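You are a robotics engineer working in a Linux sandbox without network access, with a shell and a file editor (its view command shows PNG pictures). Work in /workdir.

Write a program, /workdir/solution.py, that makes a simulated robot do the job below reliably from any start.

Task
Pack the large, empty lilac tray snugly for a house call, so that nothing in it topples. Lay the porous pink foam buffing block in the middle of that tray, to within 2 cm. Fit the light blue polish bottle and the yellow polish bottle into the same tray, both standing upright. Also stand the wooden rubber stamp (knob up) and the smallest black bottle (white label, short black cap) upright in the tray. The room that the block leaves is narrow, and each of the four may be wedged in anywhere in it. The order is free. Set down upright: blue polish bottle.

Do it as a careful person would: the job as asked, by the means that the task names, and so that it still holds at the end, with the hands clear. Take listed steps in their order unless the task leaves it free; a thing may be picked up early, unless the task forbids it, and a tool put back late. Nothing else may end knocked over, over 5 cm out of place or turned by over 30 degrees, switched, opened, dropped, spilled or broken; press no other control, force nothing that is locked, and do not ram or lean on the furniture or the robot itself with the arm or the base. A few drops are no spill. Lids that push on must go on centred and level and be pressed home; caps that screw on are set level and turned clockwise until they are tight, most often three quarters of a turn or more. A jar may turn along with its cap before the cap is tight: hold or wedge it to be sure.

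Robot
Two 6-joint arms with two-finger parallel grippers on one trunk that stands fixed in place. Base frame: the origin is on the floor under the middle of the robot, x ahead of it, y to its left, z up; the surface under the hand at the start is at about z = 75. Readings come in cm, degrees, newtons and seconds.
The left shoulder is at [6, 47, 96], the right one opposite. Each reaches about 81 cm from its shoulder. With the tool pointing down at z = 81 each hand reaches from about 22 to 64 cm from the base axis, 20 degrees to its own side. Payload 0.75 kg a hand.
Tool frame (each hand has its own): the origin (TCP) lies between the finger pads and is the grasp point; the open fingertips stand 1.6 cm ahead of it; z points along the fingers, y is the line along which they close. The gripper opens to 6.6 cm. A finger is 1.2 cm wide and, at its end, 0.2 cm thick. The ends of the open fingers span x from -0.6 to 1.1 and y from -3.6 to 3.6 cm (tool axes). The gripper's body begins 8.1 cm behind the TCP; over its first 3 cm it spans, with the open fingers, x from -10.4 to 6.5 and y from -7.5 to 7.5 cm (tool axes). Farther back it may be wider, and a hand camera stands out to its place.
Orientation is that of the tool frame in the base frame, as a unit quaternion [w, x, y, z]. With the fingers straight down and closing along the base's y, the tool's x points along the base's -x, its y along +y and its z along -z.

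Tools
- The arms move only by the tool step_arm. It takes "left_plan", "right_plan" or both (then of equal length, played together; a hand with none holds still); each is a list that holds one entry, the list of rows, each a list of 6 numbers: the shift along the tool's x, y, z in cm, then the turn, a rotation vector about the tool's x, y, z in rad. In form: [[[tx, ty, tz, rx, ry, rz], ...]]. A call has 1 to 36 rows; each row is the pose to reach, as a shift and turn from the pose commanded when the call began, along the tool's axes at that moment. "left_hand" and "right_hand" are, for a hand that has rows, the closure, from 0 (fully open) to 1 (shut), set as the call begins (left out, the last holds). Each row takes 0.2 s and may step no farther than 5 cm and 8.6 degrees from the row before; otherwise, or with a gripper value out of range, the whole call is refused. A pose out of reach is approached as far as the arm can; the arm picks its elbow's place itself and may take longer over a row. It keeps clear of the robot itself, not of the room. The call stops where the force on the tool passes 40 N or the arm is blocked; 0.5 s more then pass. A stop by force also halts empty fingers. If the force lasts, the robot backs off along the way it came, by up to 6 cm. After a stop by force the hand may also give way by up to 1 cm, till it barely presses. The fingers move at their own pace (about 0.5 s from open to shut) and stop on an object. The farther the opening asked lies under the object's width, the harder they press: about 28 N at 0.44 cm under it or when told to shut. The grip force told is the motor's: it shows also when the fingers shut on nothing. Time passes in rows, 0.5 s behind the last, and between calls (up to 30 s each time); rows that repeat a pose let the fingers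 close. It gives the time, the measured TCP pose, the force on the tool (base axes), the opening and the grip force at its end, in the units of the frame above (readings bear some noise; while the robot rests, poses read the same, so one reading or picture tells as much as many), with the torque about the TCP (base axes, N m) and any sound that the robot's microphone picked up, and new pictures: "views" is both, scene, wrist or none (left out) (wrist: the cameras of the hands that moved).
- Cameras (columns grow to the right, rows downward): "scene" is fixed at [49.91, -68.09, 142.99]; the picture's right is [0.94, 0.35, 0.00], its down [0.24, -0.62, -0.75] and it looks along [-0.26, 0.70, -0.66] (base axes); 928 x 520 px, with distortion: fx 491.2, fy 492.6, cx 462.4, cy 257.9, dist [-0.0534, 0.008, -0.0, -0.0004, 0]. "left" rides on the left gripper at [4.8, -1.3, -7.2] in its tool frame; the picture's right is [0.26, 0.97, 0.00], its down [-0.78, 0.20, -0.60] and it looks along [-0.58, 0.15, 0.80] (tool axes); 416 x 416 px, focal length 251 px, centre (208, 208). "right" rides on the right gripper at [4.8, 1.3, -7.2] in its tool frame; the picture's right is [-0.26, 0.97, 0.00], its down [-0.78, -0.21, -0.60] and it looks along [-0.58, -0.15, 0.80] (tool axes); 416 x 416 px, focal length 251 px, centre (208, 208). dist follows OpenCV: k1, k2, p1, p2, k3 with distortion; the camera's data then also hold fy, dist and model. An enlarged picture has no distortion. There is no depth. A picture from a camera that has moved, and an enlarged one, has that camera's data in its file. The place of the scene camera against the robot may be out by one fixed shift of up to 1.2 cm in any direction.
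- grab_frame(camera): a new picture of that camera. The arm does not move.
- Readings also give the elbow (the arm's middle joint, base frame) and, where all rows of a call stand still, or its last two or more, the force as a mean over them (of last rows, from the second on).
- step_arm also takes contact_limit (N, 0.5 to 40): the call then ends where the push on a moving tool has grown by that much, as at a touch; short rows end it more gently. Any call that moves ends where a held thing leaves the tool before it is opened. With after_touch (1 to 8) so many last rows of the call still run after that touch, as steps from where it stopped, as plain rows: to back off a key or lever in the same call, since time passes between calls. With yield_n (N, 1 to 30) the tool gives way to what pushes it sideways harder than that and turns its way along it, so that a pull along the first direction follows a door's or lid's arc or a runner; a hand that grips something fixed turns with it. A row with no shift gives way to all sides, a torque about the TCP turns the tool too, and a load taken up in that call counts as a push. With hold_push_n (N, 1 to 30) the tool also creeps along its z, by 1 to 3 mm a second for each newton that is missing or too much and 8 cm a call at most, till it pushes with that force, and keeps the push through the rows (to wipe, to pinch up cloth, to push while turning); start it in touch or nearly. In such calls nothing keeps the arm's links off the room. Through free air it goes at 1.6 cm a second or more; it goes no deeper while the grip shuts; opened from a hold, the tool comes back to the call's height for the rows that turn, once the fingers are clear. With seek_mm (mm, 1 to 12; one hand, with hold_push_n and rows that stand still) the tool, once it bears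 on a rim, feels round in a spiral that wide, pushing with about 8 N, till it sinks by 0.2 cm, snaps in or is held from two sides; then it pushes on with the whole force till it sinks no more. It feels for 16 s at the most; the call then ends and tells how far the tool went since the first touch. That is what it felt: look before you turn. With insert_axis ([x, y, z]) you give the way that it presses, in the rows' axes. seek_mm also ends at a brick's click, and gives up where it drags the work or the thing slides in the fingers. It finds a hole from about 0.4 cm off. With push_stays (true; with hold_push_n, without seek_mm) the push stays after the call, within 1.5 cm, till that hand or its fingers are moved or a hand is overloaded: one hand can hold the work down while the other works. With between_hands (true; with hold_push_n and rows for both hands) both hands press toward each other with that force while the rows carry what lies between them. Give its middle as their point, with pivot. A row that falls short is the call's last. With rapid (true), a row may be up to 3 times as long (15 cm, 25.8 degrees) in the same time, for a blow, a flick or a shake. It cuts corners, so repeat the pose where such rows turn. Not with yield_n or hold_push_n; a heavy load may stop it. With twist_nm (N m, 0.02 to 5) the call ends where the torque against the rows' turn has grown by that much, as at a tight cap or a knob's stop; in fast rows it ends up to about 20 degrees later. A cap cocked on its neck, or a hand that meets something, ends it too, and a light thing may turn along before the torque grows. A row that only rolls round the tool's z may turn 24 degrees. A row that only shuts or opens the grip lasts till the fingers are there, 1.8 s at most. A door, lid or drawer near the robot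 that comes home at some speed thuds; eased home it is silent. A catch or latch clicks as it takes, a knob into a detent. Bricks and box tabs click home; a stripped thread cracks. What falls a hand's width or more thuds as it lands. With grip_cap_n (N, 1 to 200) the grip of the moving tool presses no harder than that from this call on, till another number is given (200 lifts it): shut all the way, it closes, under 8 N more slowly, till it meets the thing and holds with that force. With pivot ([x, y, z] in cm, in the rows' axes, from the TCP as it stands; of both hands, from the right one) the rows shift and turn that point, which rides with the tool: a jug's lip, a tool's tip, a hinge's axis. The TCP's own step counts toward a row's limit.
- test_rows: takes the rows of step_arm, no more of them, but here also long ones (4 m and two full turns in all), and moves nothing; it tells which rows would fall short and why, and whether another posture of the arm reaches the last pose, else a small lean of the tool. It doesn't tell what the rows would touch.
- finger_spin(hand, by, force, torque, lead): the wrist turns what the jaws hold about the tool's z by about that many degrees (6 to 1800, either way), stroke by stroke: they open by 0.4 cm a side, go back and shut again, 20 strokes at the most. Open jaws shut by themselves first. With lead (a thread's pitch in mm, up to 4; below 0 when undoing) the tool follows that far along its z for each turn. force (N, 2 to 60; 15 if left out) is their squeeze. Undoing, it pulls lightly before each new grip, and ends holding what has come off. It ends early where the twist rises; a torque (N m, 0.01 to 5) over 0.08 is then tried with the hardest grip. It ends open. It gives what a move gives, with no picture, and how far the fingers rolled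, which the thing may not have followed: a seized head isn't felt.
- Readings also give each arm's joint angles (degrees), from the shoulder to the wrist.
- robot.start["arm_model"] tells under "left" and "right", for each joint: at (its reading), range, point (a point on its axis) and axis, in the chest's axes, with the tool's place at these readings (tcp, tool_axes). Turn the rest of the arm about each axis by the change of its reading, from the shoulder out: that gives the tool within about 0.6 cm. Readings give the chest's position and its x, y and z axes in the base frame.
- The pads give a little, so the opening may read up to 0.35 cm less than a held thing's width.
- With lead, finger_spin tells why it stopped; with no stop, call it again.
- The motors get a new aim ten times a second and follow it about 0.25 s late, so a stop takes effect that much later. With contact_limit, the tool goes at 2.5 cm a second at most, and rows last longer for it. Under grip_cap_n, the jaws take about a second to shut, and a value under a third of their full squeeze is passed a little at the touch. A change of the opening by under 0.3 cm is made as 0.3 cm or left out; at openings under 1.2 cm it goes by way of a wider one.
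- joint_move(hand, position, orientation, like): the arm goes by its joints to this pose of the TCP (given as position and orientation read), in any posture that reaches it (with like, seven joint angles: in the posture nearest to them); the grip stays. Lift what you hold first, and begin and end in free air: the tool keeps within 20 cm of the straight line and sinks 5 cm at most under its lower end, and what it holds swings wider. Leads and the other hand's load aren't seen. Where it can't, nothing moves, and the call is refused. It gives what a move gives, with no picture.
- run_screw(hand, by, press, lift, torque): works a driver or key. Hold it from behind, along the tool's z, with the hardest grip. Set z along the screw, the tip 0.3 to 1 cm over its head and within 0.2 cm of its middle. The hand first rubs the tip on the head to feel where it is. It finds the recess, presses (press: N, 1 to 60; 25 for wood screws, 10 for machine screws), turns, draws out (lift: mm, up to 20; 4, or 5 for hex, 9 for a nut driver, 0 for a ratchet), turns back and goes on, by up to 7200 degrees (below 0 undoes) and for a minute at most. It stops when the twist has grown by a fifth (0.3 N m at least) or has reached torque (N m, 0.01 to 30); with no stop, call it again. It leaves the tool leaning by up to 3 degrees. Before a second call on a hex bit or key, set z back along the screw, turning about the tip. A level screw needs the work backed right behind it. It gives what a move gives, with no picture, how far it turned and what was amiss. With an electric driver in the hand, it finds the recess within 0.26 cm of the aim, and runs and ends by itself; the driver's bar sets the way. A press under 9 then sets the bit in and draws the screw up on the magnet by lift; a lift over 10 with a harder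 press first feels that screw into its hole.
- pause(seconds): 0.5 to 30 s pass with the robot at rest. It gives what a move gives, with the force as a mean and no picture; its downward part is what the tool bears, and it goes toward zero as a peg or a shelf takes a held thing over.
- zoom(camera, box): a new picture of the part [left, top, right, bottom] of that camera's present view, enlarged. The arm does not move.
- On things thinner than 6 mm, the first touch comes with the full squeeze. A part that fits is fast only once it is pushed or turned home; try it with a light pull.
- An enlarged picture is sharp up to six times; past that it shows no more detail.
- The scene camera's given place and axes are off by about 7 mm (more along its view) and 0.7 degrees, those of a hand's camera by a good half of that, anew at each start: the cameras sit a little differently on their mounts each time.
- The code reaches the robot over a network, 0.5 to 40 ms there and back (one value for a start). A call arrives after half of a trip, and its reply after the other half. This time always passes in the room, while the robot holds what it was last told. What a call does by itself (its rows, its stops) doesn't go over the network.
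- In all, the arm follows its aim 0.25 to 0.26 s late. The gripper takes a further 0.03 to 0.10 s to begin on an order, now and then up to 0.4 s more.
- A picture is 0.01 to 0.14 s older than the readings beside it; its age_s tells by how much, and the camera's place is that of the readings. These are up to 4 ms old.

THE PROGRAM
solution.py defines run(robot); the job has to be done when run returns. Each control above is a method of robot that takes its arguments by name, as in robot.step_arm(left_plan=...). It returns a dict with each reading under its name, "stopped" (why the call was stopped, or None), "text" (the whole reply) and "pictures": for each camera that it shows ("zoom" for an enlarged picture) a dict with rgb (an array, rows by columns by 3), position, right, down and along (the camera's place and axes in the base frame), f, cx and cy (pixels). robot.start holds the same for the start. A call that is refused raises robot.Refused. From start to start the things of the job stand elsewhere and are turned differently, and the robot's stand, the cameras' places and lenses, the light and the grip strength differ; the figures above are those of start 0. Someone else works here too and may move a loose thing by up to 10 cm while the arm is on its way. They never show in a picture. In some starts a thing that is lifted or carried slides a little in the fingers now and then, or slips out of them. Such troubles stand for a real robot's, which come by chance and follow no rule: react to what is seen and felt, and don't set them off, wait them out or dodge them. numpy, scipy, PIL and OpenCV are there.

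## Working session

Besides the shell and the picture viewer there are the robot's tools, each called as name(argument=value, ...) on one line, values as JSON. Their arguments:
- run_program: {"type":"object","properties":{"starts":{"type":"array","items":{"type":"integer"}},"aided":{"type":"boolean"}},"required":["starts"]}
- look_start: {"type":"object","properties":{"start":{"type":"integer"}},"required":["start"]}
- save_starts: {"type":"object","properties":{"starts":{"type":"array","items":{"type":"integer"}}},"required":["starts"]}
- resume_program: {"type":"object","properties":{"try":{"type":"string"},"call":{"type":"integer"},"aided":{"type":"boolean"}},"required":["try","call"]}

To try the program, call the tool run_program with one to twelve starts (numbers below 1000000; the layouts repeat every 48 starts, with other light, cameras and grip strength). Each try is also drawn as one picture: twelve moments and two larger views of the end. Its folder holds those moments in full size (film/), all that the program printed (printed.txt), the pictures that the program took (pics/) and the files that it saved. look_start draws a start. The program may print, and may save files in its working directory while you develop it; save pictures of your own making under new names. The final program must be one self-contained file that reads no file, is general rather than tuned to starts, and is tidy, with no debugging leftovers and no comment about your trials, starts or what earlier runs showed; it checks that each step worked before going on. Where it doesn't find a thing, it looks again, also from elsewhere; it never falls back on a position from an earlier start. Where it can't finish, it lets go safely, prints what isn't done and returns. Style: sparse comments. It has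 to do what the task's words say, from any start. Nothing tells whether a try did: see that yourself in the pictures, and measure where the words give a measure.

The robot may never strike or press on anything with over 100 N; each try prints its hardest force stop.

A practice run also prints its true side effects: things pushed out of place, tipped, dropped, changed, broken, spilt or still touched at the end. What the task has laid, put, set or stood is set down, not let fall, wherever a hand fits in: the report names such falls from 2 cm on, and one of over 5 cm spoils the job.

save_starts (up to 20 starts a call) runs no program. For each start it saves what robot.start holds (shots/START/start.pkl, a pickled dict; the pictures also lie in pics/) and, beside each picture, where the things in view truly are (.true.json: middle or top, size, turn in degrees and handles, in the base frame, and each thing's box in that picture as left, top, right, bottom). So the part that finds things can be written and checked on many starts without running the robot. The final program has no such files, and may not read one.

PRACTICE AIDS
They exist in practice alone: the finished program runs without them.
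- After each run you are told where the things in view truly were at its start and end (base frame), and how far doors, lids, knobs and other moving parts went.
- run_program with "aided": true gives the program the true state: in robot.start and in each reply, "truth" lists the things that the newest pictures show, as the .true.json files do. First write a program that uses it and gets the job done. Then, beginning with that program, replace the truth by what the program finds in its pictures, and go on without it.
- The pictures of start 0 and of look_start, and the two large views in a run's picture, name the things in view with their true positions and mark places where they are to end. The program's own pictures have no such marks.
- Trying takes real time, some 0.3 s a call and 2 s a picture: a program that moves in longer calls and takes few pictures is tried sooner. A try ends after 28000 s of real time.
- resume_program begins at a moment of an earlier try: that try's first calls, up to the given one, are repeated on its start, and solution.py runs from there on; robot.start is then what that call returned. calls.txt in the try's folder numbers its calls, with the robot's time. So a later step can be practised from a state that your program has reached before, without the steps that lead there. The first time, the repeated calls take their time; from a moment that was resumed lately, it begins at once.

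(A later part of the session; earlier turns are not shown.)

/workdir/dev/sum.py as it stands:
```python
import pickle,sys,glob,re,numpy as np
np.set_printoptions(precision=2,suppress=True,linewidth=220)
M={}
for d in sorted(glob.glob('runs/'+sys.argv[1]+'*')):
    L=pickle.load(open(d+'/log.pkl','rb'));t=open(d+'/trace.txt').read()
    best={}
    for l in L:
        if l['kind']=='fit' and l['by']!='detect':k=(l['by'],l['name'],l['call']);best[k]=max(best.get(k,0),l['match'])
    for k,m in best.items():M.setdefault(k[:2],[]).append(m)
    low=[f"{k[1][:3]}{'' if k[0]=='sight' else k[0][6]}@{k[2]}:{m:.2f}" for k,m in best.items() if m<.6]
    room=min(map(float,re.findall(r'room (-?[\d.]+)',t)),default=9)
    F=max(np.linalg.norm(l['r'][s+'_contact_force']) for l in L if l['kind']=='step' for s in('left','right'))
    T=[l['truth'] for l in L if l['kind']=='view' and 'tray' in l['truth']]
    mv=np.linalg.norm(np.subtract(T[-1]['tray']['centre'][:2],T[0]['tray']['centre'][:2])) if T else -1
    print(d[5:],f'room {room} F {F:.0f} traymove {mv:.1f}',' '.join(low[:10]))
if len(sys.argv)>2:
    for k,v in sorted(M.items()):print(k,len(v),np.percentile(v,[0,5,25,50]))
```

run_program(starts=[42632,65637,18192,19599,91645,16542,21892,54398,88386,24839,70051,12022], aided=true)

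```text
start 42632: the program ran to its end; ended at 326 s after 203 calls; force stops 0; side effects: none; picture: runs/028_start42632/film.png
truly, at the start (base frame, cm): buffing block middle [35.7, -27.3, 76.2], turned 0.0 degrees; swab tray top [26.1, -8.2, 75.4], turned 44.0 degrees; primer bottle middle [32.0, 22.0, 77.4], turned -90.0 degrees; rubber stamp middle [26.5, -32.9, 78.3], turned -49.0 degrees; sky polish bottle middle [40.0, 13.0, 77.4], turned -90.0 degrees; lemon polish bottle middle [40.0, -23.0, 77.4], turned -90.0 degrees; sky brush cap middle [40.0, 13.0, 78.9], turned -90.0 degrees; lemon brush cap middle [40.0, -23.0, 78.9], turned -90.0 degrees; primer brush cap middle [32.0, 22.0, 78.7], turned -90.0 degrees; swab tray middle [26.1, -8.2, 75.9], turned 44.0 degrees; practice nail middle [50.5, -36.9, 78.6], turned 0.0 degrees; practice nail middle [51.1, -31.7, 78.6], turned 0.0 degrees; practice nail middle [50.5, -26.5, 78.6], turned 0.0 degrees; practice nail middle [51.1, -42.1, 78.6], turned 0.0 degrees; pink nail stand middle [50.5, -36.9, 76.8], turned 0.0 degrees; silver nail stand middle [51.1, -31.7, 76.8], turned 0.0 degrees
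truly, at the end (base frame, cm): buffing block middle [26.7, -9.0, 76.6], turned 55.0 degrees; swab tray top [26.1, -8.2, 75.4], turned 43.0 degrees; primer bottle middle [30.9, -7.9, 77.8], turned -88.0 degrees; rubber stamp middle [26.7, -4.0, 78.7], turned -47.0 degrees; sky polish bottle middle [24.9, -6.5, 77.8], turned -109.0 degrees; lemon polish bottle middle [22.5, -9.1, 77.8], turned -68.0 degrees; thirty second button middle [52.0, 42.0, 85.0], slid to -0.0 (shut 0.0, open 0.2); sixty second button middle [52.0, 38.0, 85.0], slid to -0.0 (shut 0.0, open 0.2); ninety second button middle [52.0, 34.0, 85.0], slid to -0.0 (shut 0.0, open 0.2); practice nail middle [50.5, -36.9, 78.6], turned 0.0 degrees; practice nail middle [51.1, -42.1, 78.6], turned 0.0 degrees; practice nail middle [51.1, -31.7, 78.6], turned 0.0 degrees; pink nail stand middle [50.5, -36.9, 76.8], turned 0.0 degrees; black nail stand middle [51.1, -42.1, 76.8], turned 0.0 degrees; practice nail middle [50.5, -26.5, 78.6], turned 0.0 degrees; silver nail stand middle [51.1, -31.7, 76.8], turned 0.0 degrees
truly, parts that move: thirty second button slides from 0 (shut) to 2 (open) mm: -0 at the start, -0 to -0 on the way, -0 at the end; sixty second button slides from 0 (shut) to 2 (open) mm: -0 at the start, -0 to -0 on the way, -0 at the end; ninety second button slides from 0 (shut) to 2 (open) mm: -0 at the start, -0 to -0 on the way, -0 at the end; rhinestone box lid turns from 0 (shut) to 115 (open) degrees: -0 at the start, -0 to -0 on the way, -0 at the end
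Trying again: the left arm was stopped: stopped in row 7 (left hand): the held thing left the tool; the commanded pose is now the measured one
All five things are in the tray.
[203] END real 583s

start 65637: the program ran to its end; ended at 347 s after 220 calls; force stops 0; side effects: none; picture: runs/028_start65637/film.png
truly, at the start (base frame, cm): buffing block middle [31.8, -9.7, 76.2], turned 0.0 degrees; swab tray top [36.3, 5.0, 75.4], turned 47.0 degrees; primer bottle middle [32.0, 27.0, 77.4], turned -90.0 degrees; rubber stamp middle [34.1, -37.7, 78.3], turned -34.0 degrees; sky polish bottle middle [40.0, 18.0, 77.4], turned -90.0 degrees; lemon polish bottle middle [40.0, -18.0, 77.4], turned -90.0 degrees; sky brush cap middle [40.0, 18.0, 78.9], turned -90.0 degrees; primer brush cap middle [32.0, 27.0, 78.7], turned -90.0 degrees; lemon brush cap middle [40.0, -18.0, 78.9], turned -90.0 degrees; swab tray middle [36.3, 5.0, 75.9], turned 47.0 degrees; practice nail middle [50.5, -21.5, 78.6], turned 0.0 degrees; ninety second button middle [52.0, 39.0, 85.0], slid to -0.0 (shut 0.0, open 0.2); quilted arm rest middle [60.8, 3.4, 77.2]; practice nail middle [51.1, -26.7, 78.6], turned 0.0 degrees; gold nail stand middle [50.5, -21.5, 76.8], turned 0.0 degrees; practice nail middle [50.5, -31.9, 78.6], turned 0.0 degrees
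truly, at the end (base frame, cm): buffing block middle [37.1, 4.1, 76.6], turned 59.0 degrees; swab tray top [36.4, 4.9, 75.4], turned 47.0 degrees; primer bottle middle [41.3, 5.7, 77.8], turned -105.0 degrees; rubber stamp middle [36.9, 9.5, 78.7], turned -45.0 degrees; sky polish bottle middle [34.9, 6.6, 77.8], turned -135.0 degrees; lemon polish bottle middle [32.9, 4.1, 77.8], turned -41.0 degrees; ninety second button middle [52.0, 39.0, 85.0], slid to -0.0 (shut 0.0, open 0.2); sixty second button middle [52.0, 43.0, 85.0], slid to -0.0 (shut 0.0, open 0.2); thirty second button middle [52.0, 47.0, 85.0], slid to -0.0 (shut 0.0, open 0.2); practice nail middle [51.1, -37.1, 78.6], turned 0.0 degrees; practice nail middle [50.5, -31.9, 78.6], turned 0.0 degrees; black nail stand middle [51.1, -37.1, 76.8], turned 0.0 degrees; practice nail middle [51.1, -26.7, 78.6], turned 0.0 degrees; pink nail stand middle [50.5, -31.9, 76.8], turned 0.0 degrees; gel curing lamp middle [57.5, 43.0, 80.0], turned -90.0 degrees; emery board middle [48.8, -54.5, 75.2], turned -88.0 degrees
truly, parts that move: ninety second button slides from 0 (shut) to 2 (open) mm: -0 at the start, -0 to -0 on the way, -0 at the end; rhinestone box lid turns from 0 (shut) to 115 (open) degrees: -0 at the start, -0 to -0 on the way, -0 at the end; sixty second button slides from 0 (shut) to 2 (open) mm: -0 at the start, -0 to -0 on the way, -0 at the end; thirty second button slides from 0 (shut) to 2 (open) mm: -0 at the start, -0 to -0 on the way, -0 at the end
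Trying again: the buffing block is no longer under the hand
All five things are in the tray.
[220] END real 625s

start 18192: the program ran to its end; ended at 383 s after 239 calls; force stops 0; side effects: none; picture: runs/028_start18192/film.png
truly, at the start (base frame, cm): buffing block middle [32.1, -11.0, 76.2], turned 0.0 degrees; swab tray top [29.3, 10.2, 75.4], turned -139.0 degrees; primer bottle middle [32.0, 27.0, 77.4], turned -90.0 degrees; rubber stamp middle [31.4, -41.0, 78.3], turned 47.0 degrees; sky polish bottle middle [40.0, 18.0, 77.4], turned -90.0 degrees; lemon polish bottle middle [40.0, -18.0, 77.4], turned -90.0 degrees; lemon brush cap middle [40.0, -18.0, 78.9], turned -90.0 degrees; sky brush cap middle [40.0, 18.0, 78.9], turned -90.0 degrees; practice nail middle [50.5, -21.5, 78.6], turned 0.0 degrees; primer brush cap middle [32.0, 27.0, 78.7], turned -90.0 degrees; swab tray middle [29.3, 10.2, 75.9], turned -139.0 degrees; gold nail stand middle [50.5, -21.5, 76.8], turned 0.0 degrees; practice nail middle [51.1, -26.7, 78.6], turned 0.0 degrees; silver nail stand middle [51.1, -26.7, 76.8], turned 0.0 degrees; practice nail middle [50.5, -31.9, 78.6], turned 0.0 degrees; quilted arm rest middle [60.8, 3.4, 77.2]
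truly, at the end (base frame, cm): buffing block middle [30.0, 9.3, 76.6], turned 53.0 degrees; swab tray top [29.3, 10.1, 75.4], turned -139.0 degrees; primer bottle middle [34.2, 10.5, 77.8], turned -91.0 degrees; rubber stamp middle [30.2, 14.5, 78.7], turned 42.0 degrees; sky polish bottle middle [28.1, 12.0, 77.8], turned -95.0 degrees; lemon polish bottle middle [25.9, 9.6, 77.8], turned -80.0 degrees; practice nail middle [51.1, -37.1, 78.6], turned 0.0 degrees; practice nail middle [50.5, -31.9, 78.6], turned 0.0 degrees; sky brush cap middle [28.1, 12.0, 79.3], turned -95.0 degrees; black nail stand middle [51.1, -37.1, 76.8], turned 0.0 degrees; practice nail middle [51.1, -26.7, 78.6], turned 0.0 degrees; pink nail stand middle [50.5, -31.9, 76.8], turned 0.0 degrees; primer brush cap middle [34.2, 10.5, 79.1], turned -91.0 degrees; gel curing lamp middle [57.5, 43.0, 80.0], turned -90.0 degrees; lemon brush cap middle [25.9, 9.6, 79.3], turned -80.0 degrees; emery board middle [48.8, -54.5, 75.2], turned -88.0 degrees
truly, parts that move: thirty second button slides from 0 (shut) to 2 (open) mm: -0 at the start, -0 to -0 on the way, -0 at the end; ninety second button slides from 0 (shut) to 2 (open) mm: -0 at the start, -0 to -0 on the way, -0 at the end
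All five things are in the tray.
[239] END real 684s

start 19599: the program ran to its end; ended at 623 s after 338 calls; force stops 0; side effects: none; picture: runs/028_start19599/film.png
truly, at the start (base frame, cm): buffing block middle [28.5, -16.0, 76.2], turned 0.0 degrees; swab tray top [33.6, 2.0, 75.4], turned 63.0 degrees; primer bottle middle [32.0, 27.0, 77.4], turned -90.0 degrees; rubber stamp middle [43.5, -29.6, 78.3], turned 96.0 degrees; sky polish bottle middle [40.0, 18.0, 77.4], turned -90.0 degrees; lemon polish bottle middle [40.0, -18.0, 77.4], turned -90.0 degrees; lemon brush cap middle [40.0, -18.0, 78.9], turned -90.0 degrees; sky brush cap middle [40.0, 18.0, 78.9], turned -90.0 degrees; primer brush cap middle [32.0, 27.0, 78.7], turned -90.0 degrees; swab tray middle [33.6, 2.0, 75.9], turned 63.0 degrees; practice nail middle [50.5, -21.5, 78.6], turned 0.0 degrees; gold nail stand middle [50.5, -21.5, 76.8], turned 0.0 degrees; practice nail middle [51.1, -26.7, 78.6], turned 0.0 degrees; silver nail stand middle [51.1, -26.7, 76.8], turned 0.0 degrees; practice nail middle [50.5, -31.9, 78.6], turned 0.0 degrees; pink nail stand middle [50.5, -31.9, 76.8], turned 0.0 degrees
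truly, at the end (base frame, cm): buffing block middle [34.6, 1.6, 76.6], turned -106.0 degrees; primer bottle middle [38.2, 3.9, 77.8], turned -96.0 degrees; rubber stamp middle [33.0, 6.3, 78.7], turned -118.0 degrees; sky polish bottle middle [31.9, 3.5, 77.8], turned -145.0 degrees; lemon polish bottle middle [30.8, 0.2, 77.8], turned -11.0 degrees; ninety second button middle [52.0, 39.0, 85.0], slid to -0.0 (shut 0.0, open 0.2); sixty second button middle [52.0, 43.0, 85.0], slid to -0.0 (shut 0.0, open 0.2); thirty second button middle [52.0, 47.0, 85.0], slid to -0.0 (shut 0.0, open 0.2); practice nail middle [51.1, -37.1, 78.6], turned 0.0 degrees; practice nail middle [50.5, -31.9, 78.6], turned 0.0 degrees; black nail stand middle [51.1, -37.1, 76.8], turned 0.0 degrees; practice nail middle [51.1, -26.7, 78.6], turned 0.0 degrees; pink nail stand middle [50.5, -31.9, 76.8], turned 0.0 degrees; gel curing lamp middle [57.5, 43.0, 80.0], turned -90.0 degrees; emery board middle [48.8, -54.5, 75.2], turned -88.0 degrees; practice nail middle [50.5, -21.5, 78.6], turned 0.0 degrees
truly, parts that move: ninety second button slides from 0 (shut) to 2 (open) mm: -0 at the start, -0 to -0 on the way, -0 at the end; sixty second button slides from 0 (shut) to 2 (open) mm: -0 at the start, -0 to -0 on the way, -0 at the end; thirty second button slides from 0 (shut) to 2 (open) mm: -0 at the start, -0 to -0 on the way, -0 at the end; rhinestone box lid turns from 0 (shut) to 115 (open) degrees: -0 at the start, -0 to -0 on the way, -0 at the end
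Trying again: the buffing block is no longer under the hand
Trying again: the left arm was stopped: stopped in row 7 (left hand): the held thing left the tool; the commanded pose is now the measured one
Trying again: the right arm was stopped: stopped in row 7 (right hand): the held thing left the tool; the commanded pose is now the measured one
Trying again: the right arm was stopped: stopped in row 7 (right hand): the held thing left the tool; the commanded pose is now the measured one
All five things are in the tray.
[338] END real 982s

start 91645: the program ran to its end; ended at 409 s after 250 calls; force stops 0; side effects: none; picture: runs/028_start91645/film.png
truly, at the start (base frame, cm): buffing block middle [24.2, -11.8, 76.2], turned 0.0 degrees; swab tray top [44.0, 6.1, 75.4], turned -85.0 degrees; primer bottle middle [32.0, 32.0, 77.4], turned -90.0 degrees; rubber stamp middle [30.8, -30.2, 78.3], turned -169.0 degrees; sky polish bottle middle [40.0, 23.0, 77.4], turned -90.0 degrees; lemon polish bottle middle [40.0, -13.0, 77.4], turned -90.0 degrees; lemon brush cap middle [40.0, -13.0, 78.9], turned -90.0 degrees; practice nail middle [50.5, -16.5, 78.6], turned 0.0 degrees; sky brush cap middle [40.0, 23.0, 78.9], turned -90.0 degrees; practice nail middle [51.1, -21.7, 78.6], turned 0.0 degrees; gold nail stand middle [50.5, -16.5, 76.8], turned 0.0 degrees; primer brush cap middle [32.0, 32.0, 78.7], turned -90.0 degrees; practice nail middle [50.5, -26.9, 78.6], turned 0.0 degrees; silver nail stand middle [51.1, -21.7, 76.8], turned 0.0 degrees; swab tray middle [44.0, 6.1, 75.9], turned -85.0 degrees; pink nail stand middle [50.5, -26.9, 76.8], turned 0.0 degrees
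truly, at the end (base frame, cm): buffing block middle [45.0, 6.0, 76.6], turned -73.0 degrees; swab tray top [44.0, 6.0, 75.4], turned -85.0 degrees; primer bottle middle [46.6, 9.8, 77.8], turned -149.0 degrees; rubber stamp middle [40.9, 9.3, 78.7], turned -86.0 degrees; sky polish bottle middle [41.6, 5.9, 77.8], turned -118.0 degrees; lemon polish bottle middle [42.9, 2.6, 77.8], turned -32.0 degrees; ninety second button middle [52.0, 44.0, 85.0], slid to -0.0 (shut 0.0, open 0.2); sixty second button middle [52.0, 48.0, 85.0], slid to -0.0 (shut 0.0, open 0.2); thirty second button middle [52.0, 52.0, 85.0], slid to -0.0 (shut 0.0, open 0.2); practice nail middle [51.1, -32.1, 78.6], turned 0.0 degrees; practice nail middle [50.5, -26.9, 78.6], turned 0.0 degrees; emery board middle [48.8, -49.5, 75.2], turned -88.0 degrees; black nail stand middle [51.1, -32.1, 76.8], turned 0.0 degrees; pink nail stand middle [50.5, -26.9, 76.8], turned 0.0 degrees; gel curing lamp middle [57.5, 48.0, 80.0], turned -90.0 degrees; practice nail middle [51.1, -21.7, 78.6], turned 0.0 degrees
truly, parts that move: ninety second button slides from 0 (shut) to 2 (open) mm: -0 at the start, -0 to -0 on the way, -0 at the end; sixty second button slides from 0 (shut) to 2 (open) mm: -0 at the start, -0 to -0 on the way, -0 at the end; thirty second button slides from 0 (shut) to 2 (open) mm: -0 at the start, -0 to -0 on the way, -0 at the end; rhinestone box lid turns from 0 (shut) to 115 (open) degrees: -0 at the start, -0 to -0 on the way, -0 at the end
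All five things are in the tray.
[250] END real 728s

start 16542: the program ran to its end; ended at 336 s after 198 calls; force stops 0; side effects: none; picture: runs/028_start16542/film.png
truly, at the start (base frame, cm): buffing block middle [30.0, -11.4, 76.2], turned 0.0 degrees; swab tray top [30.7, -3.8, 75.4], turned -2.0 degrees; primer bottle middle [32.0, 32.0, 77.4], turned -90.0 degrees; rubber stamp middle [36.3, -32.2, 78.3], turned 82.0 degrees; sky polish bottle middle [40.0, 23.0, 77.4], turned -90.0 degrees; lemon polish bottle middle [40.0, -13.0, 77.4], turned -90.0 degrees; sky brush cap middle [40.0, 23.0, 78.9], turned -90.0 degrees; primer brush cap middle [32.0, 32.0, 78.7], turned -90.0 degrees; lemon brush cap middle [40.0, -13.0, 78.9], turned -90.0 degrees; swab tray middle [30.7, -3.8, 75.9], turned -2.0 degrees; practice nail middle [50.5, -16.5, 78.6], turned 0.0 degrees; practice nail middle [51.1, -21.7, 78.6], turned 0.0 degrees; practice nail middle [50.5, -26.9, 78.6], turned 0.0 degrees; quilted arm rest middle [60.8, 8.4, 77.2]; gold nail stand middle [50.5, -16.5, 76.8], turned 0.0 degrees; silver nail stand middle [51.1, -21.7, 76.8], turned 0.0 degrees
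truly, at the end (base frame, cm): buffing block middle [30.8, -2.8, 76.6], turned 10.0 degrees; swab tray top [30.8, -3.7, 75.4], turned -2.0 degrees; primer bottle middle [27.2, -0.9, 77.8], turned -148.0 degrees; rubber stamp middle [27.2, -6.3, 78.7], turned 87.0 degrees; sky polish bottle middle [30.9, -6.4, 77.8], turned -165.0 degrees; lemon polish bottle middle [34.2, -5.4, 77.8], turned -91.0 degrees; ninety second button middle [52.0, 44.0, 85.0], slid to -0.0 (shut 0.0, open 0.2); sixty second button middle [52.0, 48.0, 85.0], slid to -0.0 (shut 0.0, open 0.2); thirty second button middle [52.0, 52.0, 85.0], slid to -0.0 (shut 0.0, open 0.2); practice nail middle [51.1, -32.1, 78.6], turned 0.0 degrees; practice nail middle [50.5, -26.9, 78.6], turned 0.0 degrees; emery board middle [48.8, -49.5, 75.2], turned -88.0 degrees; black nail stand middle [51.1, -32.1, 76.8], turned 0.0 degrees; pink nail stand middle [50.5, -26.9, 76.8], turned 0.0 degrees; practice nail middle [51.1, -21.7, 78.6], turned 0.0 degrees; gel curing lamp middle [57.5, 48.0, 80.0], turned -90.0 degrees
truly, parts that move: ninety second button slides from 0 (shut) to 2 (open) mm: -0 at the start, -0 to -0 on the way, -0 at the end; sixty second button slides from 0 (shut) to 2 (open) mm: -0 at the start, -0 to -0 on the way, -0 at the end; thirty second button slides from 0 (shut) to 2 (open) mm: -0 at the start, -0 to -0 on the way, -0 at the end; rhinestone box lid turns from 0 (shut) to 115 (open) degrees: -0 at the start, -0 to -0 on the way, -0 at the end
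All five things are in the tray.
[198] END real 604s

start 21892: the program ran to its end; ended at 404 s after 253 calls; force stops 0; side effects: none; picture: runs/028_start21892/film.png
truly, at the start (base frame, cm): buffing block middle [31.6, -7.0, 76.2], turned 0.0 degrees; swab tray top [34.8, 6.0, 75.4], turned 28.0 degrees; primer bottle middle [37.0, 32.0, 77.4], turned -90.0 degrees; rubber stamp middle [39.5, -36.7, 78.3], turned -60.0 degrees; sky polish bottle middle [45.0, 23.0, 77.4], turned -90.0 degrees; lemon polish bottle middle [45.0, -13.0, 77.4], turned -90.0 degrees; lemon brush cap middle [45.0, -13.0, 78.9], turned -90.0 degrees; sky brush cap middle [45.0, 23.0, 78.9], turned -90.0 degrees; primer brush cap middle [37.0, 32.0, 78.7], turned -90.0 degrees; swab tray middle [34.8, 6.0, 75.9], turned 28.0 degrees; practice nail middle [55.5, -16.5, 78.6], turned 0.0 degrees; practice nail middle [56.1, -21.7, 78.6], turned 0.0 degrees; gold nail stand middle [55.5, -16.5, 76.8], turned 0.0 degrees; practice nail middle [55.5, -26.9, 78.6], turned 0.0 degrees; silver nail stand middle [56.1, -21.7, 76.8], turned 0.0 degrees; pink nail stand middle [55.5, -26.9, 76.8], turned 0.0 degrees
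truly, at the end (base frame, cm): buffing block middle [35.5, 5.2, 76.6], turned 16.0 degrees; primer bottle middle [32.9, 1.7, 77.8], turned -154.0 degrees; rubber stamp middle [30.7, 6.9, 78.7], turned 27.0 degrees; sky polish bottle middle [33.8, 8.0, 77.8], turned -114.0 degrees; lemon polish bottle middle [37.0, 9.0, 77.8], turned -141.0 degrees; practice nail middle [56.1, -32.1, 78.6], turned 0.0 degrees; lemon brush cap middle [37.0, 9.0, 79.3], turned -141.0 degrees; sky brush cap middle [33.8, 8.0, 79.3], turned -114.0 degrees; practice nail middle [55.5, -26.9, 78.6], turned 0.0 degrees; emery board middle [53.8, -49.5, 75.2], turned -88.0 degrees; black nail stand middle [56.1, -32.1, 76.8], turned 0.0 degrees; pink nail stand middle [55.5, -26.9, 76.8], turned 0.0 degrees; practice nail middle [56.1, -21.7, 78.6], turned 0.0 degrees; silver nail stand middle [56.1, -21.7, 76.8], turned 0.0 degrees; practice nail middle [55.5, -16.5, 78.6], turned 0.0 degrees
truly, parts that move: rhinestone box lid turns from 0 (shut) to 115 (open) degrees: -0 at the start, -0 to -0 on the way, -0 at the end; ninety second button slides from 0 (shut) to 2 (open) mm: -0 at the start, -0 to -0 on the way, -0 at the end; sixty second button slides from 0 (shut) to 2 (open) mm: -0 at the start, -0 to -0 on the way, -0 at the end; thirty second button slides from 0 (shut) to 2 (open) mm: -0 at the start, -0 to -0 on the way, -0 at the end
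Trying again: the buffing block is no longer under the hand
All five things are in the tray.
[253] END real 691s

start 54398: the program ran to its end; ended at 383 s after 237 calls; force stops 0; side effects: none; picture: runs/028_start54398/film.png
truly, at the start (base frame, cm): buffing block middle [40.0, -12.6, 76.2], turned 0.0 degrees; swab tray top [34.1, 11.7, 75.4], turned -97.0 degrees; primer bottle middle [37.0, 27.0, 77.4], turned -90.0 degrees; rubber stamp middle [39.1, -27.9, 78.3], turned 45.0 degrees; sky polish bottle middle [45.0, 18.0, 77.4], turned -90.0 degrees; lemon polish bottle middle [45.0, -18.0, 77.4], turned -90.0 degrees; lemon brush cap middle [45.0, -18.0, 78.9], turned -90.0 degrees; primer brush cap middle [37.0, 27.0, 78.7], turned -90.0 degrees; sky brush cap middle [45.0, 18.0, 78.9], turned -90.0 degrees; swab tray middle [34.1, 11.7, 75.9], turned -97.0 degrees; practice nail middle [55.5, -21.5, 78.6], turned 0.0 degrees; gold nail stand middle [55.5, -21.5, 76.8], turned 0.0 degrees; practice nail middle [56.1, -26.7, 78.6], turned 0.0 degrees; silver nail stand middle [56.1, -26.7, 76.8], turned 0.0 degrees; ninety second button middle [57.0, 39.0, 85.0], slid to -0.0 (shut 0.0, open 0.2); quilted arm rest middle [65.8, 3.4, 77.2]
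truly, at the end (base frame, cm): buffing block middle [35.2, 11.3, 76.6], turned 95.0 degrees; swab tray top [34.2, 11.6, 75.4], turned -97.0 degrees; primer bottle middle [37.6, 14.9, 77.8], turned -142.0 degrees; rubber stamp middle [31.8, 15.4, 78.7], turned 84.0 degrees; sky polish bottle middle [31.9, 12.1, 77.8], turned -111.0 degrees; lemon polish bottle middle [32.2, 8.8, 77.8], turned -92.0 degrees; ninety second button middle [57.0, 39.0, 85.0], slid to -0.0 (shut 0.0, open 0.2); sixty second button middle [57.0, 43.0, 85.0], slid to -0.0 (shut 0.0, open 0.2); thirty second button middle [57.0, 47.0, 85.0], slid to -0.0 (shut 0.0, open 0.2); primer brush cap middle [37.6, 14.9, 79.1], turned -142.0 degrees; sky brush cap middle [31.9, 12.1, 79.3], turned -111.0 degrees; practice nail middle [56.1, -37.1, 78.6], turned 0.0 degrees; practice nail middle [55.5, -31.9, 78.6], turned 0.0 degrees; lemon brush cap middle [32.2, 8.8, 79.3], turned -92.0 degrees; black nail stand middle [56.1, -37.1, 76.8], turned 0.0 degrees; practice nail middle [56.1, -26.7, 78.6], turned 0.0 degrees
truly, parts that move: ninety second button slides from 0 (shut) to 2 (open) mm: -0 at the start, -0 to -0 on the way, -0 at the end; sixty second button slides from 0 (shut) to 2 (open) mm: -0 at the start, -0 to -0 on the way, -0 at the end; thirty second button slides from 0 (shut) to 2 (open) mm: -0 at the start, -0 to -0 on the way, -0 at the end; rhinestone box lid turns from 0 (shut) to 115 (open) degrees: -0 at the start, -0 to -0 on the way, -0 at the end
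All five things are in the tray.
[237] END real 681s

start 88386: the program ran to its end; ended at 370 s after 237 calls; force stops 0; side effects: none; picture: runs/028_start88386/film.png
truly, at the start (base frame, cm): buffing block middle [39.7, -9.8, 76.2], turned 0.0 degrees; swab tray top [45.5, 3.9, 75.4], turned 86.0 degrees; primer bottle middle [37.0, 27.0, 77.4], turned -90.0 degrees; rubber stamp middle [31.3, -27.9, 78.3], turned 92.0 degrees; sky polish bottle middle [45.0, 18.0, 77.4], turned -90.0 degrees; lemon polish bottle middle [45.0, -18.0, 77.4], turned -90.0 degrees; sky brush cap middle [45.0, 18.0, 78.9], turned -90.0 degrees; primer brush cap middle [37.0, 27.0, 78.7], turned -90.0 degrees; swab tray middle [45.5, 3.9, 75.9], turned 86.0 degrees; lemon brush cap middle [45.0, -18.0, 78.9], turned -90.0 degrees; quilted arm rest middle [65.8, 3.4, 77.2]; practice nail middle [55.5, -21.5, 78.6], turned 0.0 degrees; practice nail middle [56.1, -26.7, 78.6], turned 0.0 degrees; gold nail stand middle [55.5, -21.5, 76.8], turned 0.0 degrees
truly, at the end (base frame, cm): buffing block middle [46.7, 3.5, 76.6], turned -82.0 degrees; swab tray top [45.5, 3.9, 75.4], turned 86.0 degrees; primer bottle middle [48.9, 7.3, 77.8], turned -52.0 degrees; rubber stamp middle [43.4, 7.2, 78.7], turned 83.0 degrees; sky polish bottle middle [43.4, 4.1, 77.8], turned -82.0 degrees; lemon polish bottle middle [43.8, 0.8, 77.8], turned -19.0 degrees; practice nail middle [56.1, -37.1, 78.6], turned 0.0 degrees; practice nail middle [55.5, -31.9, 78.6], turned 0.0 degrees; black nail stand middle [56.1, -37.1, 76.8], turned 0.0 degrees; practice nail middle [56.1, -26.7, 78.6], turned 0.0 degrees; pink nail stand middle [55.5, -31.9, 76.8], turned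 0.0 degrees; emery board middle [53.8, -54.5, 75.2], turned -88.0 degrees; practice nail middle [55.5, -21.5, 78.6], turned 0.0 degrees; silver nail stand middle [56.1, -26.7, 76.8], turned 0.0 degrees; gold nail stand middle [55.5, -21.5, 76.8], turned 0.0 degrees
truly, parts that move: ninety second button slides from 0 (shut) to 2 (open) mm: -0 at the start, -0 to -0 on the way, -0 at the end
All five things are in the tray.
[237] END real 627s

start 24839: the program ran to its end; ended at 362 s after 222 calls; force stops 0; side effects: none; picture: runs/028_start24839/film.png
truly, at the start (base frame, cm): buffing block middle [36.0, -3.0, 76.2], turned 0.0 degrees; swab tray top [40.5, 7.7, 75.4], turned 59.0 degrees; primer bottle middle [32.0, 32.0, 77.4], turned -90.0 degrees; rubber stamp middle [38.3, -19.0, 78.3], turned 81.0 degrees; sky polish bottle middle [40.0, 23.0, 77.4], turned -90.0 degrees; lemon polish bottle middle [40.0, -13.0, 77.4], turned -90.0 degrees; sky brush cap middle [40.0, 23.0, 78.9], turned -90.0 degrees; lemon brush cap middle [40.0, -13.0, 78.9], turned -90.0 degrees; primer brush cap middle [32.0, 32.0, 78.7], turned -90.0 degrees; ninety second button middle [52.0, 44.0, 85.0], slid to -0.0 (shut 0.0, open 0.2); practice nail middle [50.5, -16.5, 78.6], turned 0.0 degrees; swab tray middle [40.5, 7.7, 75.9], turned 59.0 degrees; sixty second button middle [52.0, 48.0, 85.0], slid to -0.0 (shut 0.0, open 0.2); gold nail stand middle [50.5, -16.5, 76.8], turned 0.0 degrees; practice nail middle [51.1, -21.7, 78.6], turned 0.0 degrees; silver nail stand middle [51.1, -21.7, 76.8], turned 0.0 degrees
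truly, at the end (base frame, cm): buffing block middle [41.3, 7.0, 76.6], turned -109.0 degrees; swab tray top [40.5, 7.6, 75.4], turned 59.0 degrees; primer bottle middle [45.1, 9.3, 77.8], turned -139.0 degrees; rubber stamp middle [40.1, 12.0, 78.7], turned 57.0 degrees; sky polish bottle middle [38.7, 8.9, 77.8], turned -110.0 degrees; lemon polish bottle middle [37.6, 6.0, 77.8], turned -104.0 degrees; ninety second button middle [52.0, 44.0, 85.0], slid to -0.0 (shut 0.0, open 0.2); sixty second button middle [52.0, 48.0, 85.0], slid to -0.0 (shut 0.0, open 0.2); thirty second button middle [52.0, 52.0, 85.0], slid to -0.0 (shut 0.0, open 0.2); practice nail middle [51.1, -32.1, 78.6], turned 0.0 degrees; practice nail middle [50.5, -26.9, 78.6], turned 0.0 degrees; emery board middle [48.8, -49.5, 75.2], turned -88.0 degrees; black nail stand middle [51.1, -32.1, 76.8], turned 0.0 degrees; pink nail stand middle [50.5, -26.9, 76.8], turned 0.0 degrees; practice nail middle [51.1, -21.7, 78.6], turned 0.0 degrees; gel curing lamp middle [57.5, 48.0, 80.0], turned -90.0 degrees
truly, parts that move: ninety second button slides from 0 (shut) to 2 (open) mm: -0 at the start, -0 to -0 on the way, -0 at the end; sixty second button slides from 0 (shut) to 2 (open) mm: -0 at the start, -0 to -0 on the way, -0 at the end; thirty second button slides from 0 (shut) to 2 (open) mm: -0 at the start, -0 to -0 on the way, -0 at the end
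All five things are in the tray.
[222] END real 664s

start 70051: the program ran to its end; ended at 417 s after 270 calls; force stops 0; side effects: none; picture: runs/028_start70051/film.png
truly, at the start (base frame, cm): buffing block middle [34.1, -18.9, 76.2], turned 0.0 degrees; swab tray top [32.7, 13.8, 75.4], turned -7.0 degrees; primer bottle middle [37.0, 32.0, 77.4], turned -90.0 degrees; rubber stamp middle [45.1, -24.1, 78.3], turned -146.0 degrees; sky polish bottle middle [45.0, 23.0, 77.4], turned -90.0 degrees; lemon polish bottle middle [45.0, -13.0, 77.4], turned -90.0 degrees; sky brush cap middle [45.0, 23.0, 78.9], turned -90.0 degrees; lemon brush cap middle [45.0, -13.0, 78.9], turned -90.0 degrees; primer brush cap middle [37.0, 32.0, 78.7], turned -90.0 degrees; swab tray middle [32.7, 13.8, 75.9], turned -7.0 degrees; practice nail middle [55.5, -16.5, 78.6], turned 0.0 degrees; gold nail stand middle [55.5, -16.5, 76.8], turned 0.0 degrees; practice nail middle [56.1, -21.7, 78.6], turned 0.0 degrees; ninety second button middle [57.0, 44.0, 85.0], slid to -0.0 (shut 0.0, open 0.2); silver nail stand middle [56.1, -21.7, 76.8], turned 0.0 degrees; practice nail middle [55.5, -26.9, 78.6], turned 0.0 degrees
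truly, at the end (base frame, cm): buffing block middle [32.7, 12.7, 76.6], turned 162.0 degrees; swab tray top [32.7, 13.8, 75.4], turned -7.0 degrees; primer bottle middle [28.8, 11.3, 77.8], turned -98.0 degrees; rubber stamp middle [29.6, 16.7, 78.7], turned -98.0 degrees; sky polish bottle middle [32.9, 15.9, 77.8], turned -115.0 degrees; lemon polish bottle middle [36.5, 14.9, 77.8], turned -25.0 degrees; sky brush cap middle [32.9, 15.9, 79.3], turned -115.0 degrees; lemon brush cap middle [36.5, 14.9, 79.3], turned -25.0 degrees; ninety second button middle [57.0, 44.0, 85.0], slid to -0.0 (shut 0.0, open 0.2); primer brush cap middle [28.8, 11.3, 79.1], turned -98.0 degrees; swab tray middle [32.7, 13.8, 75.9], turned -7.0 degrees; practice nail middle [56.1, -32.1, 78.6], turned 0.0 degrees; practice nail middle [55.5, -26.9, 78.6], turned 0.0 degrees; emery board middle [53.8, -49.5, 75.2], turned -88.0 degrees; black nail stand middle [56.1, -32.1, 76.8], turned 0.0 degrees; pink nail stand middle [55.5, -26.9, 76.8], turned 0.0 degrees
truly, parts that move: ninety second button slides from 0 (shut) to 2 (open) mm: -0 at the start, -0 to -0 on the way, -0 at the end; rhinestone box lid turns from 0 (shut) to 115 (open) degrees: -0 at the start, -0 to -0 on the way, -0 at the end
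Trying again: the buffing block is no longer under the hand
All five things are in the tray.
[270] END real 673s

start 12022: the program ran to its end; ended at 299 s after 181 calls; force stops 0; side effects: none; picture: runs/028_start12022/film.png
truly, at the start (base frame, cm): buffing block middle [29.1, -12.7, 76.2], turned 0.0 degrees; swab tray top [36.8, -2.8, 75.4], turned 43.0 degrees; primer bottle middle [32.0, 22.0, 77.4], turned -90.0 degrees; rubber stamp middle [22.2, -28.3, 78.3], turned 14.0 degrees; sky polish bottle middle [40.0, 13.0, 77.4], turned -90.0 degrees; lemon polish bottle middle [40.0, -23.0, 77.4], turned -90.0 degrees; lemon brush cap middle [40.0, -23.0, 78.9], turned -90.0 degrees; sky brush cap middle [40.0, 13.0, 78.9], turned -90.0 degrees; primer brush cap middle [32.0, 22.0, 78.7], turned -90.0 degrees; practice nail middle [50.5, -26.5, 78.6], turned 0.0 degrees; swab tray middle [36.8, -2.8, 75.9], turned 43.0 degrees; practice nail middle [51.1, -31.7, 78.6], turned 0.0 degrees; gold nail stand middle [50.5, -26.5, 76.8], turned 0.0 degrees; silver nail stand middle [51.1, -31.7, 76.8], turned 0.0 degrees; pink nail stand middle [50.5, -36.9, 76.8], turned 0.0 degrees; rhinestone tray middle [59.5, -30.0, 75.4], turned -90.0 degrees
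truly, at the end (base frame, cm): buffing block middle [36.3, -1.9, 76.6], turned 55.0 degrees; swab tray top [36.8, -2.8, 75.4], turned 43.0 degrees; primer bottle middle [32.3, -3.6, 77.8], turned -151.0 degrees; rubber stamp middle [36.1, -7.3, 78.7], turned 44.0 degrees; sky polish bottle middle [38.3, -4.8, 77.8], turned -64.0 degrees; lemon polish bottle middle [40.6, -1.8, 77.8], turned -110.0 degrees; thirty second button middle [52.0, 42.0, 85.0], slid to -0.0 (shut 0.0, open 0.2); sixty second button middle [52.0, 38.0, 85.0], slid to -0.0 (shut 0.0, open 0.2); ninety second button middle [52.0, 34.0, 85.0], slid to -0.0 (shut 0.0, open 0.2); practice nail middle [50.5, -36.9, 78.6], turned 0.0 degrees; practice nail middle [51.1, -42.1, 78.6], turned 0.0 degrees; practice nail middle [51.1, -31.7, 78.6], turned 0.0 degrees; pink nail stand middle [50.5, -36.9, 76.8], turned 0.0 degrees; black nail stand middle [51.1, -42.1, 76.8], turned 0.0 degrees; practice nail middle [50.5, -26.5, 78.6], turned 0.0 degrees; silver nail stand middle [51.1, -31.7, 76.8], turned 0.0 degrees
truly, parts that move: ninety second button slides from 0 (shut) to 2 (open) mm: -0 at the start, -0 to -0 on the way, -0 at the end; sixty second button slides from 0 (shut) to 2 (open) mm: -0 at the start, -0 to -0 on the way, -0 at the end; thirty second button slides from 0 (shut) to 2 (open) mm: -0 at the start, -0 to -0 on the way, -0 at the end; rhinestone box lid turns from 0 (shut) to 115 (open) degrees: -0 at the start, -0 to -0 on the way, -0 at the end
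All five things are in the tray.
[181] END real 528s
```

```bash
cd /workdir; export OMP_NUM_THREADS=1; python dev/sum.py 028; python dev/leanstat.py 028 | head -5; grep -E "SHORT|TROUBLE" runs/028*/trace.txt | cut -c1-150; grep -E "PLAN|TROUBLE|packed|truth" runs/028_start19599/trace.txt | grep -v fit | cut -c1-330
```

```text
028_start12022 room 0.34 F 22 traymove 0.0 
028_start16542 room 0.28 F 22 traymove 0.1 
028_start18192 room 0.3 F 29 traymove 0.1 bufp@90:0.59 bufp@107:0.59 stap@217:0.58
028_start19599 room 0.32 F 24 traymove 0.1 buf@21:0.19
028_start21892 room 0.29 F 24 traymove 0.1 buf@22:0.23
028_start24839 room 0.34 F 26 traymove 0.1 bufp@67:0.57
028_start42632 room 0.32 F 23 traymove 0.0 
028_start54398 room 0.24 F 24 traymove 0.1 
028_start65637 room 0.33 F 24 traymove 0.1 buf@20:0.16
028_start70051 room 0.3 F 23 traymove 0.0 buf@22:0.21
028_start88386 room 0.28 F 23 traymove 0.0 
028_start91645 room 0.3 F 24 traymove 0.1 bufp@89:0.58 bufp@199:0.59
buffing block 12 pick rot mean [0.9 0.2] sd [1.8 3.3] tray rot mean [-0.7 -0. ] sd [0.5 1.2] sum sd [1.9 3.5] true tilt [2 8 2]
blue bottle 12 pick rot mean [ 0.9 -0.1] sd [0.9 1.2] tray rot mean [-0.2  0.1] sd [0.7 0.5] sum sd [0.9 1.3] true tilt [9 3]
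yellow bottle 12 pick rot mean [ 0.4 -0.4] sd [1.3 1. ] tray rot mean [ 0.1 -0.4] sd [0.6 0.7] sum sd [1.2 1.3] true tilt [4 7 1]
stamp 12 pick rot mean [-0.6  1.1] sd [1.2 1. ] tray rot mean [ 0.7 -0.6] sd [0.8 0.8] sum sd [1.  1.1] true tilt [3 5 4]
black bottle 12 pick rot mean [-1.2  0.5] sd [1.1 0.7] tray rot mean [ 1.  -0.3] sd [1.1 0.6] sum sd [0.9 0.8] true tilt [8 4]
runs/028_start19599/trace.txt:[ 21    70s] TROUBLE the buffing block is no longer under the hand {'buf': ([28.0, -24.3, 76.2], 0), 'bla': ([32.0, 27.0
runs/028_start19599/trace.txt:[ 71   147s] TROUBLE the left arm was stopped: stopped in row 7 (left hand): the held thing left the tool; the commanded
runs/028_start19599/trace.txt:[151   287s] TROUBLE the right arm was stopped: stopped in row 7 (right hand): the held thing left the tool; the command
runs/028_start19599/trace.txt:[169   343s] TROUBLE the right arm was stopped: stopped in row 7 (right hand): the held thing left the tool; the command
runs/028_start21892/trace.txt:[ 22    69s] TROUBLE the buffing block is no longer under the hand {'buf': ([33.3, -14.6, 76.2], 0), 'bla': ([37.0, 32.0
runs/028_start42632/trace.txt:[ 62   118s] TROUBLE the left arm was stopped: stopped in row 7 (left hand): the held thing left the tool; the commanded
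runs/028_start65637/trace.txt:[ 20    67s] TROUBLE the buffing block is no longer under the hand {'buf': ([40.0, -7.1, 76.2], 0), 'bla': ([32.0, 27.0,
runs/028_start70051/trace.txt:[ 22    63s] TROUBLE the buffing block is no longer under the hand {'buf': ([33.4, -24.4, 76.2], 0), 'bla': ([37.0, 32.0
[ 13    31s] PLAN buffing block right at [ 29.14 -15.46  75.  ] tilt 22 reach/roll [43.78  2.33] spot None there [50.49  0.41]
[ 21    70s] TROUBLE the buffing block is no longer under the hand {'buf': ([28.0, -24.3, 76.2], 0), 'bla': ([32.0, 27.0, 77.4], 0), 'sta': ([43.5, -29.6, 78.3], 0), 'blu': ([40.0, 18.0, 77.4], 0), 'yel': ([40.0, -18.0, 77.4], 0), 'tra': ([33.6, 2.0, 75.9], 0)}
[ 24    77s] PLAN buffing block right at [ 28.52 -16.45  75.  ] tilt 22 reach/roll [42.82  2.37] spot None there [50.52  0.42]
[ 26    79s] PLAN buffing block right at [ 28.14 -24.76  75.  ] tilt 22 reach/roll [37.37  2.59] spot None there [50.52  0.42]
[ 38   100s] PLAN buffing block right at [ 28.   -24.7   85.36] tilt 21 reach/roll None spot None there [50.93  0.42]
[ 59   128s]    packed buffing block [ 0.03 -1.03  0.21] slot [-0.1  -1.02  0.21] true [-0.04 -1.03  0.19  0.   75.4 ]
[ 59   128s] PLAN blue bottle left at [40.96 18.79 75.  ] tilt 12 reach/roll [41.23 -0.1 ] spot None there [47.17  0.07]
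[ 71   147s] TROUBLE the left arm was stopped: stopped in row 7 (left hand): the held thing left the tool; the commanded pose is now the measured one {'buf': ([34.6, 1.6, 76.6], 0), 'bla': ([32.0, 27.0, 77.4], 0), 'sta': ([43.5, -29.6, 78.3], 0), 'blu': ([44.5, 19.4, 76.4], 92), 'yel': ([40.0, -18.0, 77.4], 0), 'tra': ([33.7, 2.
[ 77   159s] PLAN blue bottle left at [40.18 18.42 75.  ] tilt 12 reach/roll [40.86 -0.08] spot None there [47.32  0.06]
[ 80   166s] PLAN blue bottle left at [42.27 19.53 77.04] tilt 72 reach/roll [51.72  0.92] spot [41.5 -0.5 75. ] there [46.15 -0.9 ]
[ 92   195s] PLAN blue bottle left at [42.65 18.24 85.  ] tilt 69 reach/roll None spot [41.5 -0.5 75. ] there [45.99 -0.87]
[105   218s]    packed buffing block [ 0.06 -1.02  0.21] slot [-0.1  -1.02  0.21] true [-0.04 -1.03  0.19  0.   75.4 ]
[105   218s] PLAN blue bottle right at [42.04 -0.45 75.  ] tilt 32 reach/roll [48.6  -0.15] spot None there [46.43  0.34]
[119   244s] PLAN blue bottle right at [42.43 -0.82 85.1 ] tilt 32 reach/roll None spot None there [46.7   0.34]
[140   272s]    packed buffing block [ 0.04 -1.03  0.21] slot [-0.1  -1.02  0.21] true [-0.04 -1.03  0.19  0.   75.4 ]
[140   272s]    packed blue bottle [0.37 2.29 0.26] slot [ 0.24  2.27 -0.  ] true [ 0.38  2.33 -0.49  0.   75.4 ]
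[140   272s] PLAN yellow bottle right at [ 40.63 -17.56  75.  ] tilt 12 reach/roll [41.75  0.07] spot None there [49.29  0.03]
[151   287s] TROUBLE the right arm was stopped: stopped in row 7 (right hand): the held thing left the tool; the commanded pose is now the measured one {'buf': ([34.6, 1.6, 76.6], 0), 'bla': ([32.0, 27.0, 77.4], 0), 'sta': ([43.5, -29.6, 78.3], 0), 'blu': ([31.8, 3.5, 77.8], 0), 'yel': ([41.4, -22.7, 76.4], 92), 'tra': ([33.7, 2
[156   295s] PLAN yellow bottle right at [ 40.21 -18.2   75.  ] tilt 12 reach/roll [41.02  0.06] spot None there [49.19  0.03]
[158   298s] PLAN yellow bottle right at [ 41.05 -20.45  77.08] tilt 110 reach/roll [43.11 -2.09] spot [31.  -4.4 76.5] there [50.19 -2.62]
[169   343s] TROUBLE the right arm was stopped: stopped in row 7 (right hand): the held thing left the tool; the commanded pose is now the measured one {'buf': ([34.6, 1.6, 76.6], 0), 'bla': ([32.0, 27.0, 77.4], 0), 'sta': ([43.2, -30.8, 78.3], 0), 'blu': ([31.8, 3.5, 77.8], 0), 'yel': ([42.6, -24.1, 76.4], 92), 'tra': ([33.7, 2
[175   357s] PLAN yellow bottle right at [ 41.37 -20.7   75.  ] tilt 12 reach/roll [40.38  0.04] spot None there [49.24  0.03]
[177   360s] PLAN yellow bottle right at [ 42.09 -21.89  77.32] tilt 56 reach/roll [38.31 -1.66] spot [31. -8. 75.] there [30.86  0.48]
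[189   394s] PLAN yellow bottle right at [ 42.61 -21.62  85.05] tilt 57 reach/roll None spot [31. -8. 75.] there [30.78  0.51]
[202   418s]    packed buffing block [ 0.06 -1.01  0.21] slot [-0.1  -1.02  0.21] true [-0.04 -1.03  0.19  0.   75.4 ]
[202   418s]    packed blue bottle [0.38 2.29 0.26] slot [ 0.24  2.27 -0.  ] true [ 0.38  2.33 -0.49  0.   75.4 ]
[202   418s] PLAN yellow bottle right at [30.79 -8.04 75.  ] tilt 12 reach/roll [42.47  0.05] spot None there [49.96  0.03]
[215   440s] PLAN yellow bottle right at [30.81 -8.6  85.05] tilt 13 reach/roll None spot None there [49.75  0.03]
[238   463s]    packed buffing block [ 0.03 -1.    0.22] slot [-0.1  -1.02  0.21] true [-0.02 -1.03  0.21  0.   75.4 ]
[238   463s]    packed blue bottle [0.34 2.29 0.26] slot [ 0.24  2.27 -0.  ] true [ 0.43  2.38 -0.47  0.   75.4 ]
[238   463s]    packed yellow bottle [-3.11  1.67  0.  ] slot [-3.14  1.73 -0.  ] true [-3.04  1.67 -1.27  0.   75.4 ]
[238   463s] PLAN stamp right at [ 43.17 -30.73  75.  ] tilt 22 reach/roll [38.99 -1.43] spot None there [52.7  -0.29]
[250   485s] PLAN stamp right at [ 43.7  -31.    85.36] tilt 24 reach/roll None spot [41.5 -0.5 75. ] there [51.15  0.47]
[264   509s]    packed buffing block [ 0.03 -1.    0.22] slot [-0.1  -1.02  0.21] true [-0.02 -1.03  0.21  0.   75.4 ]
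[264   509s]    packed blue bottle [0.34 2.29 0.26] slot [ 0.24  2.27 -0.  ] true [ 0.43  2.38 -0.47  0.   75.4 ]
[264   509s]    packed yellow bottle [-3.11  1.67  0.  ] slot [-3.14  1.73 -0.  ] true [-3.04  1.67 -1.27  0.   75.4 ]
[264   509s] PLAN stamp left at [41.59  0.05 75.  ] tilt 32 reach/roll [48.6  -0.14] spot None there [40.28 -0.63]
[279   534s] PLAN stamp left at [41.43 -0.21 85.35] tilt 31 reach/roll None spot None there [39.69 -0.56]
[302   574s]    packed buffing block [-0.16 -1.02  0.19] slot [-0.1  -1.02  0.21] true [-0.02 -1.03  0.21  0.   75.4 ]
[302   574s]    packed blue bottle [0.38 2.32 0.26] slot [ 0.24  2.27 -0.  ] true [ 0.48  2.29 -0.47  0.   75.4 ]
[302   574s]    packed yellow bottle [-3.03  1.7   0.  ] slot [-3.14  1.73 -0.  ] true [-3.04  1.67 -1.27  0.   75.4 ]
[302   574s]    packed stamp [ 3.41  2.63 -3.12] slot [ 3.54  2.63 -0.  ] true [ 3.47  2.64  0.02  0.   75.4 ]
[302   574s] PLAN black bottle left at [32.86 27.87 75.  ] tilt 12 reach/roll [29.38  0.08] spot None there [49.66  0.25]
[314   592s] PLAN black bottle left at [32.18 27.45 85.42] tilt 11 reach/roll None spot None there [49.8   0.22]
[335   616s]    packed buffing block [-0.12 -1.07  0.21] slot [-0.1  -1.02  0.21] true [-0.02 -1.03  0.21  0.   75.4 ]
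[335   616s]    packed blue bottle [0.39 2.32 0.26] slot [ 0.24  2.27 -0.  ] true [ 0.39  2.25 -0.47  0.   75.4 ]
[335   616s]    packed yellow bottle [-3.08  1.68  0.  ] slot [-3.14  1.73 -0.  ] true [-3.04  1.67 -1.27  0.   75.4 ]
[335   616s]    packed stamp [ 3.39  2.63 -3.12] slot [ 3.54  2.63 -0.  ] true [ 3.38  2.59  0.    0.   75.4 ]
[335   616s]    packed black bottle [ 3.69 -3.06 -1.83] slot [ 3.78 -2.86 -0.  ] true [ 3.7  -3.13  0.38  0.   75.4 ]
```

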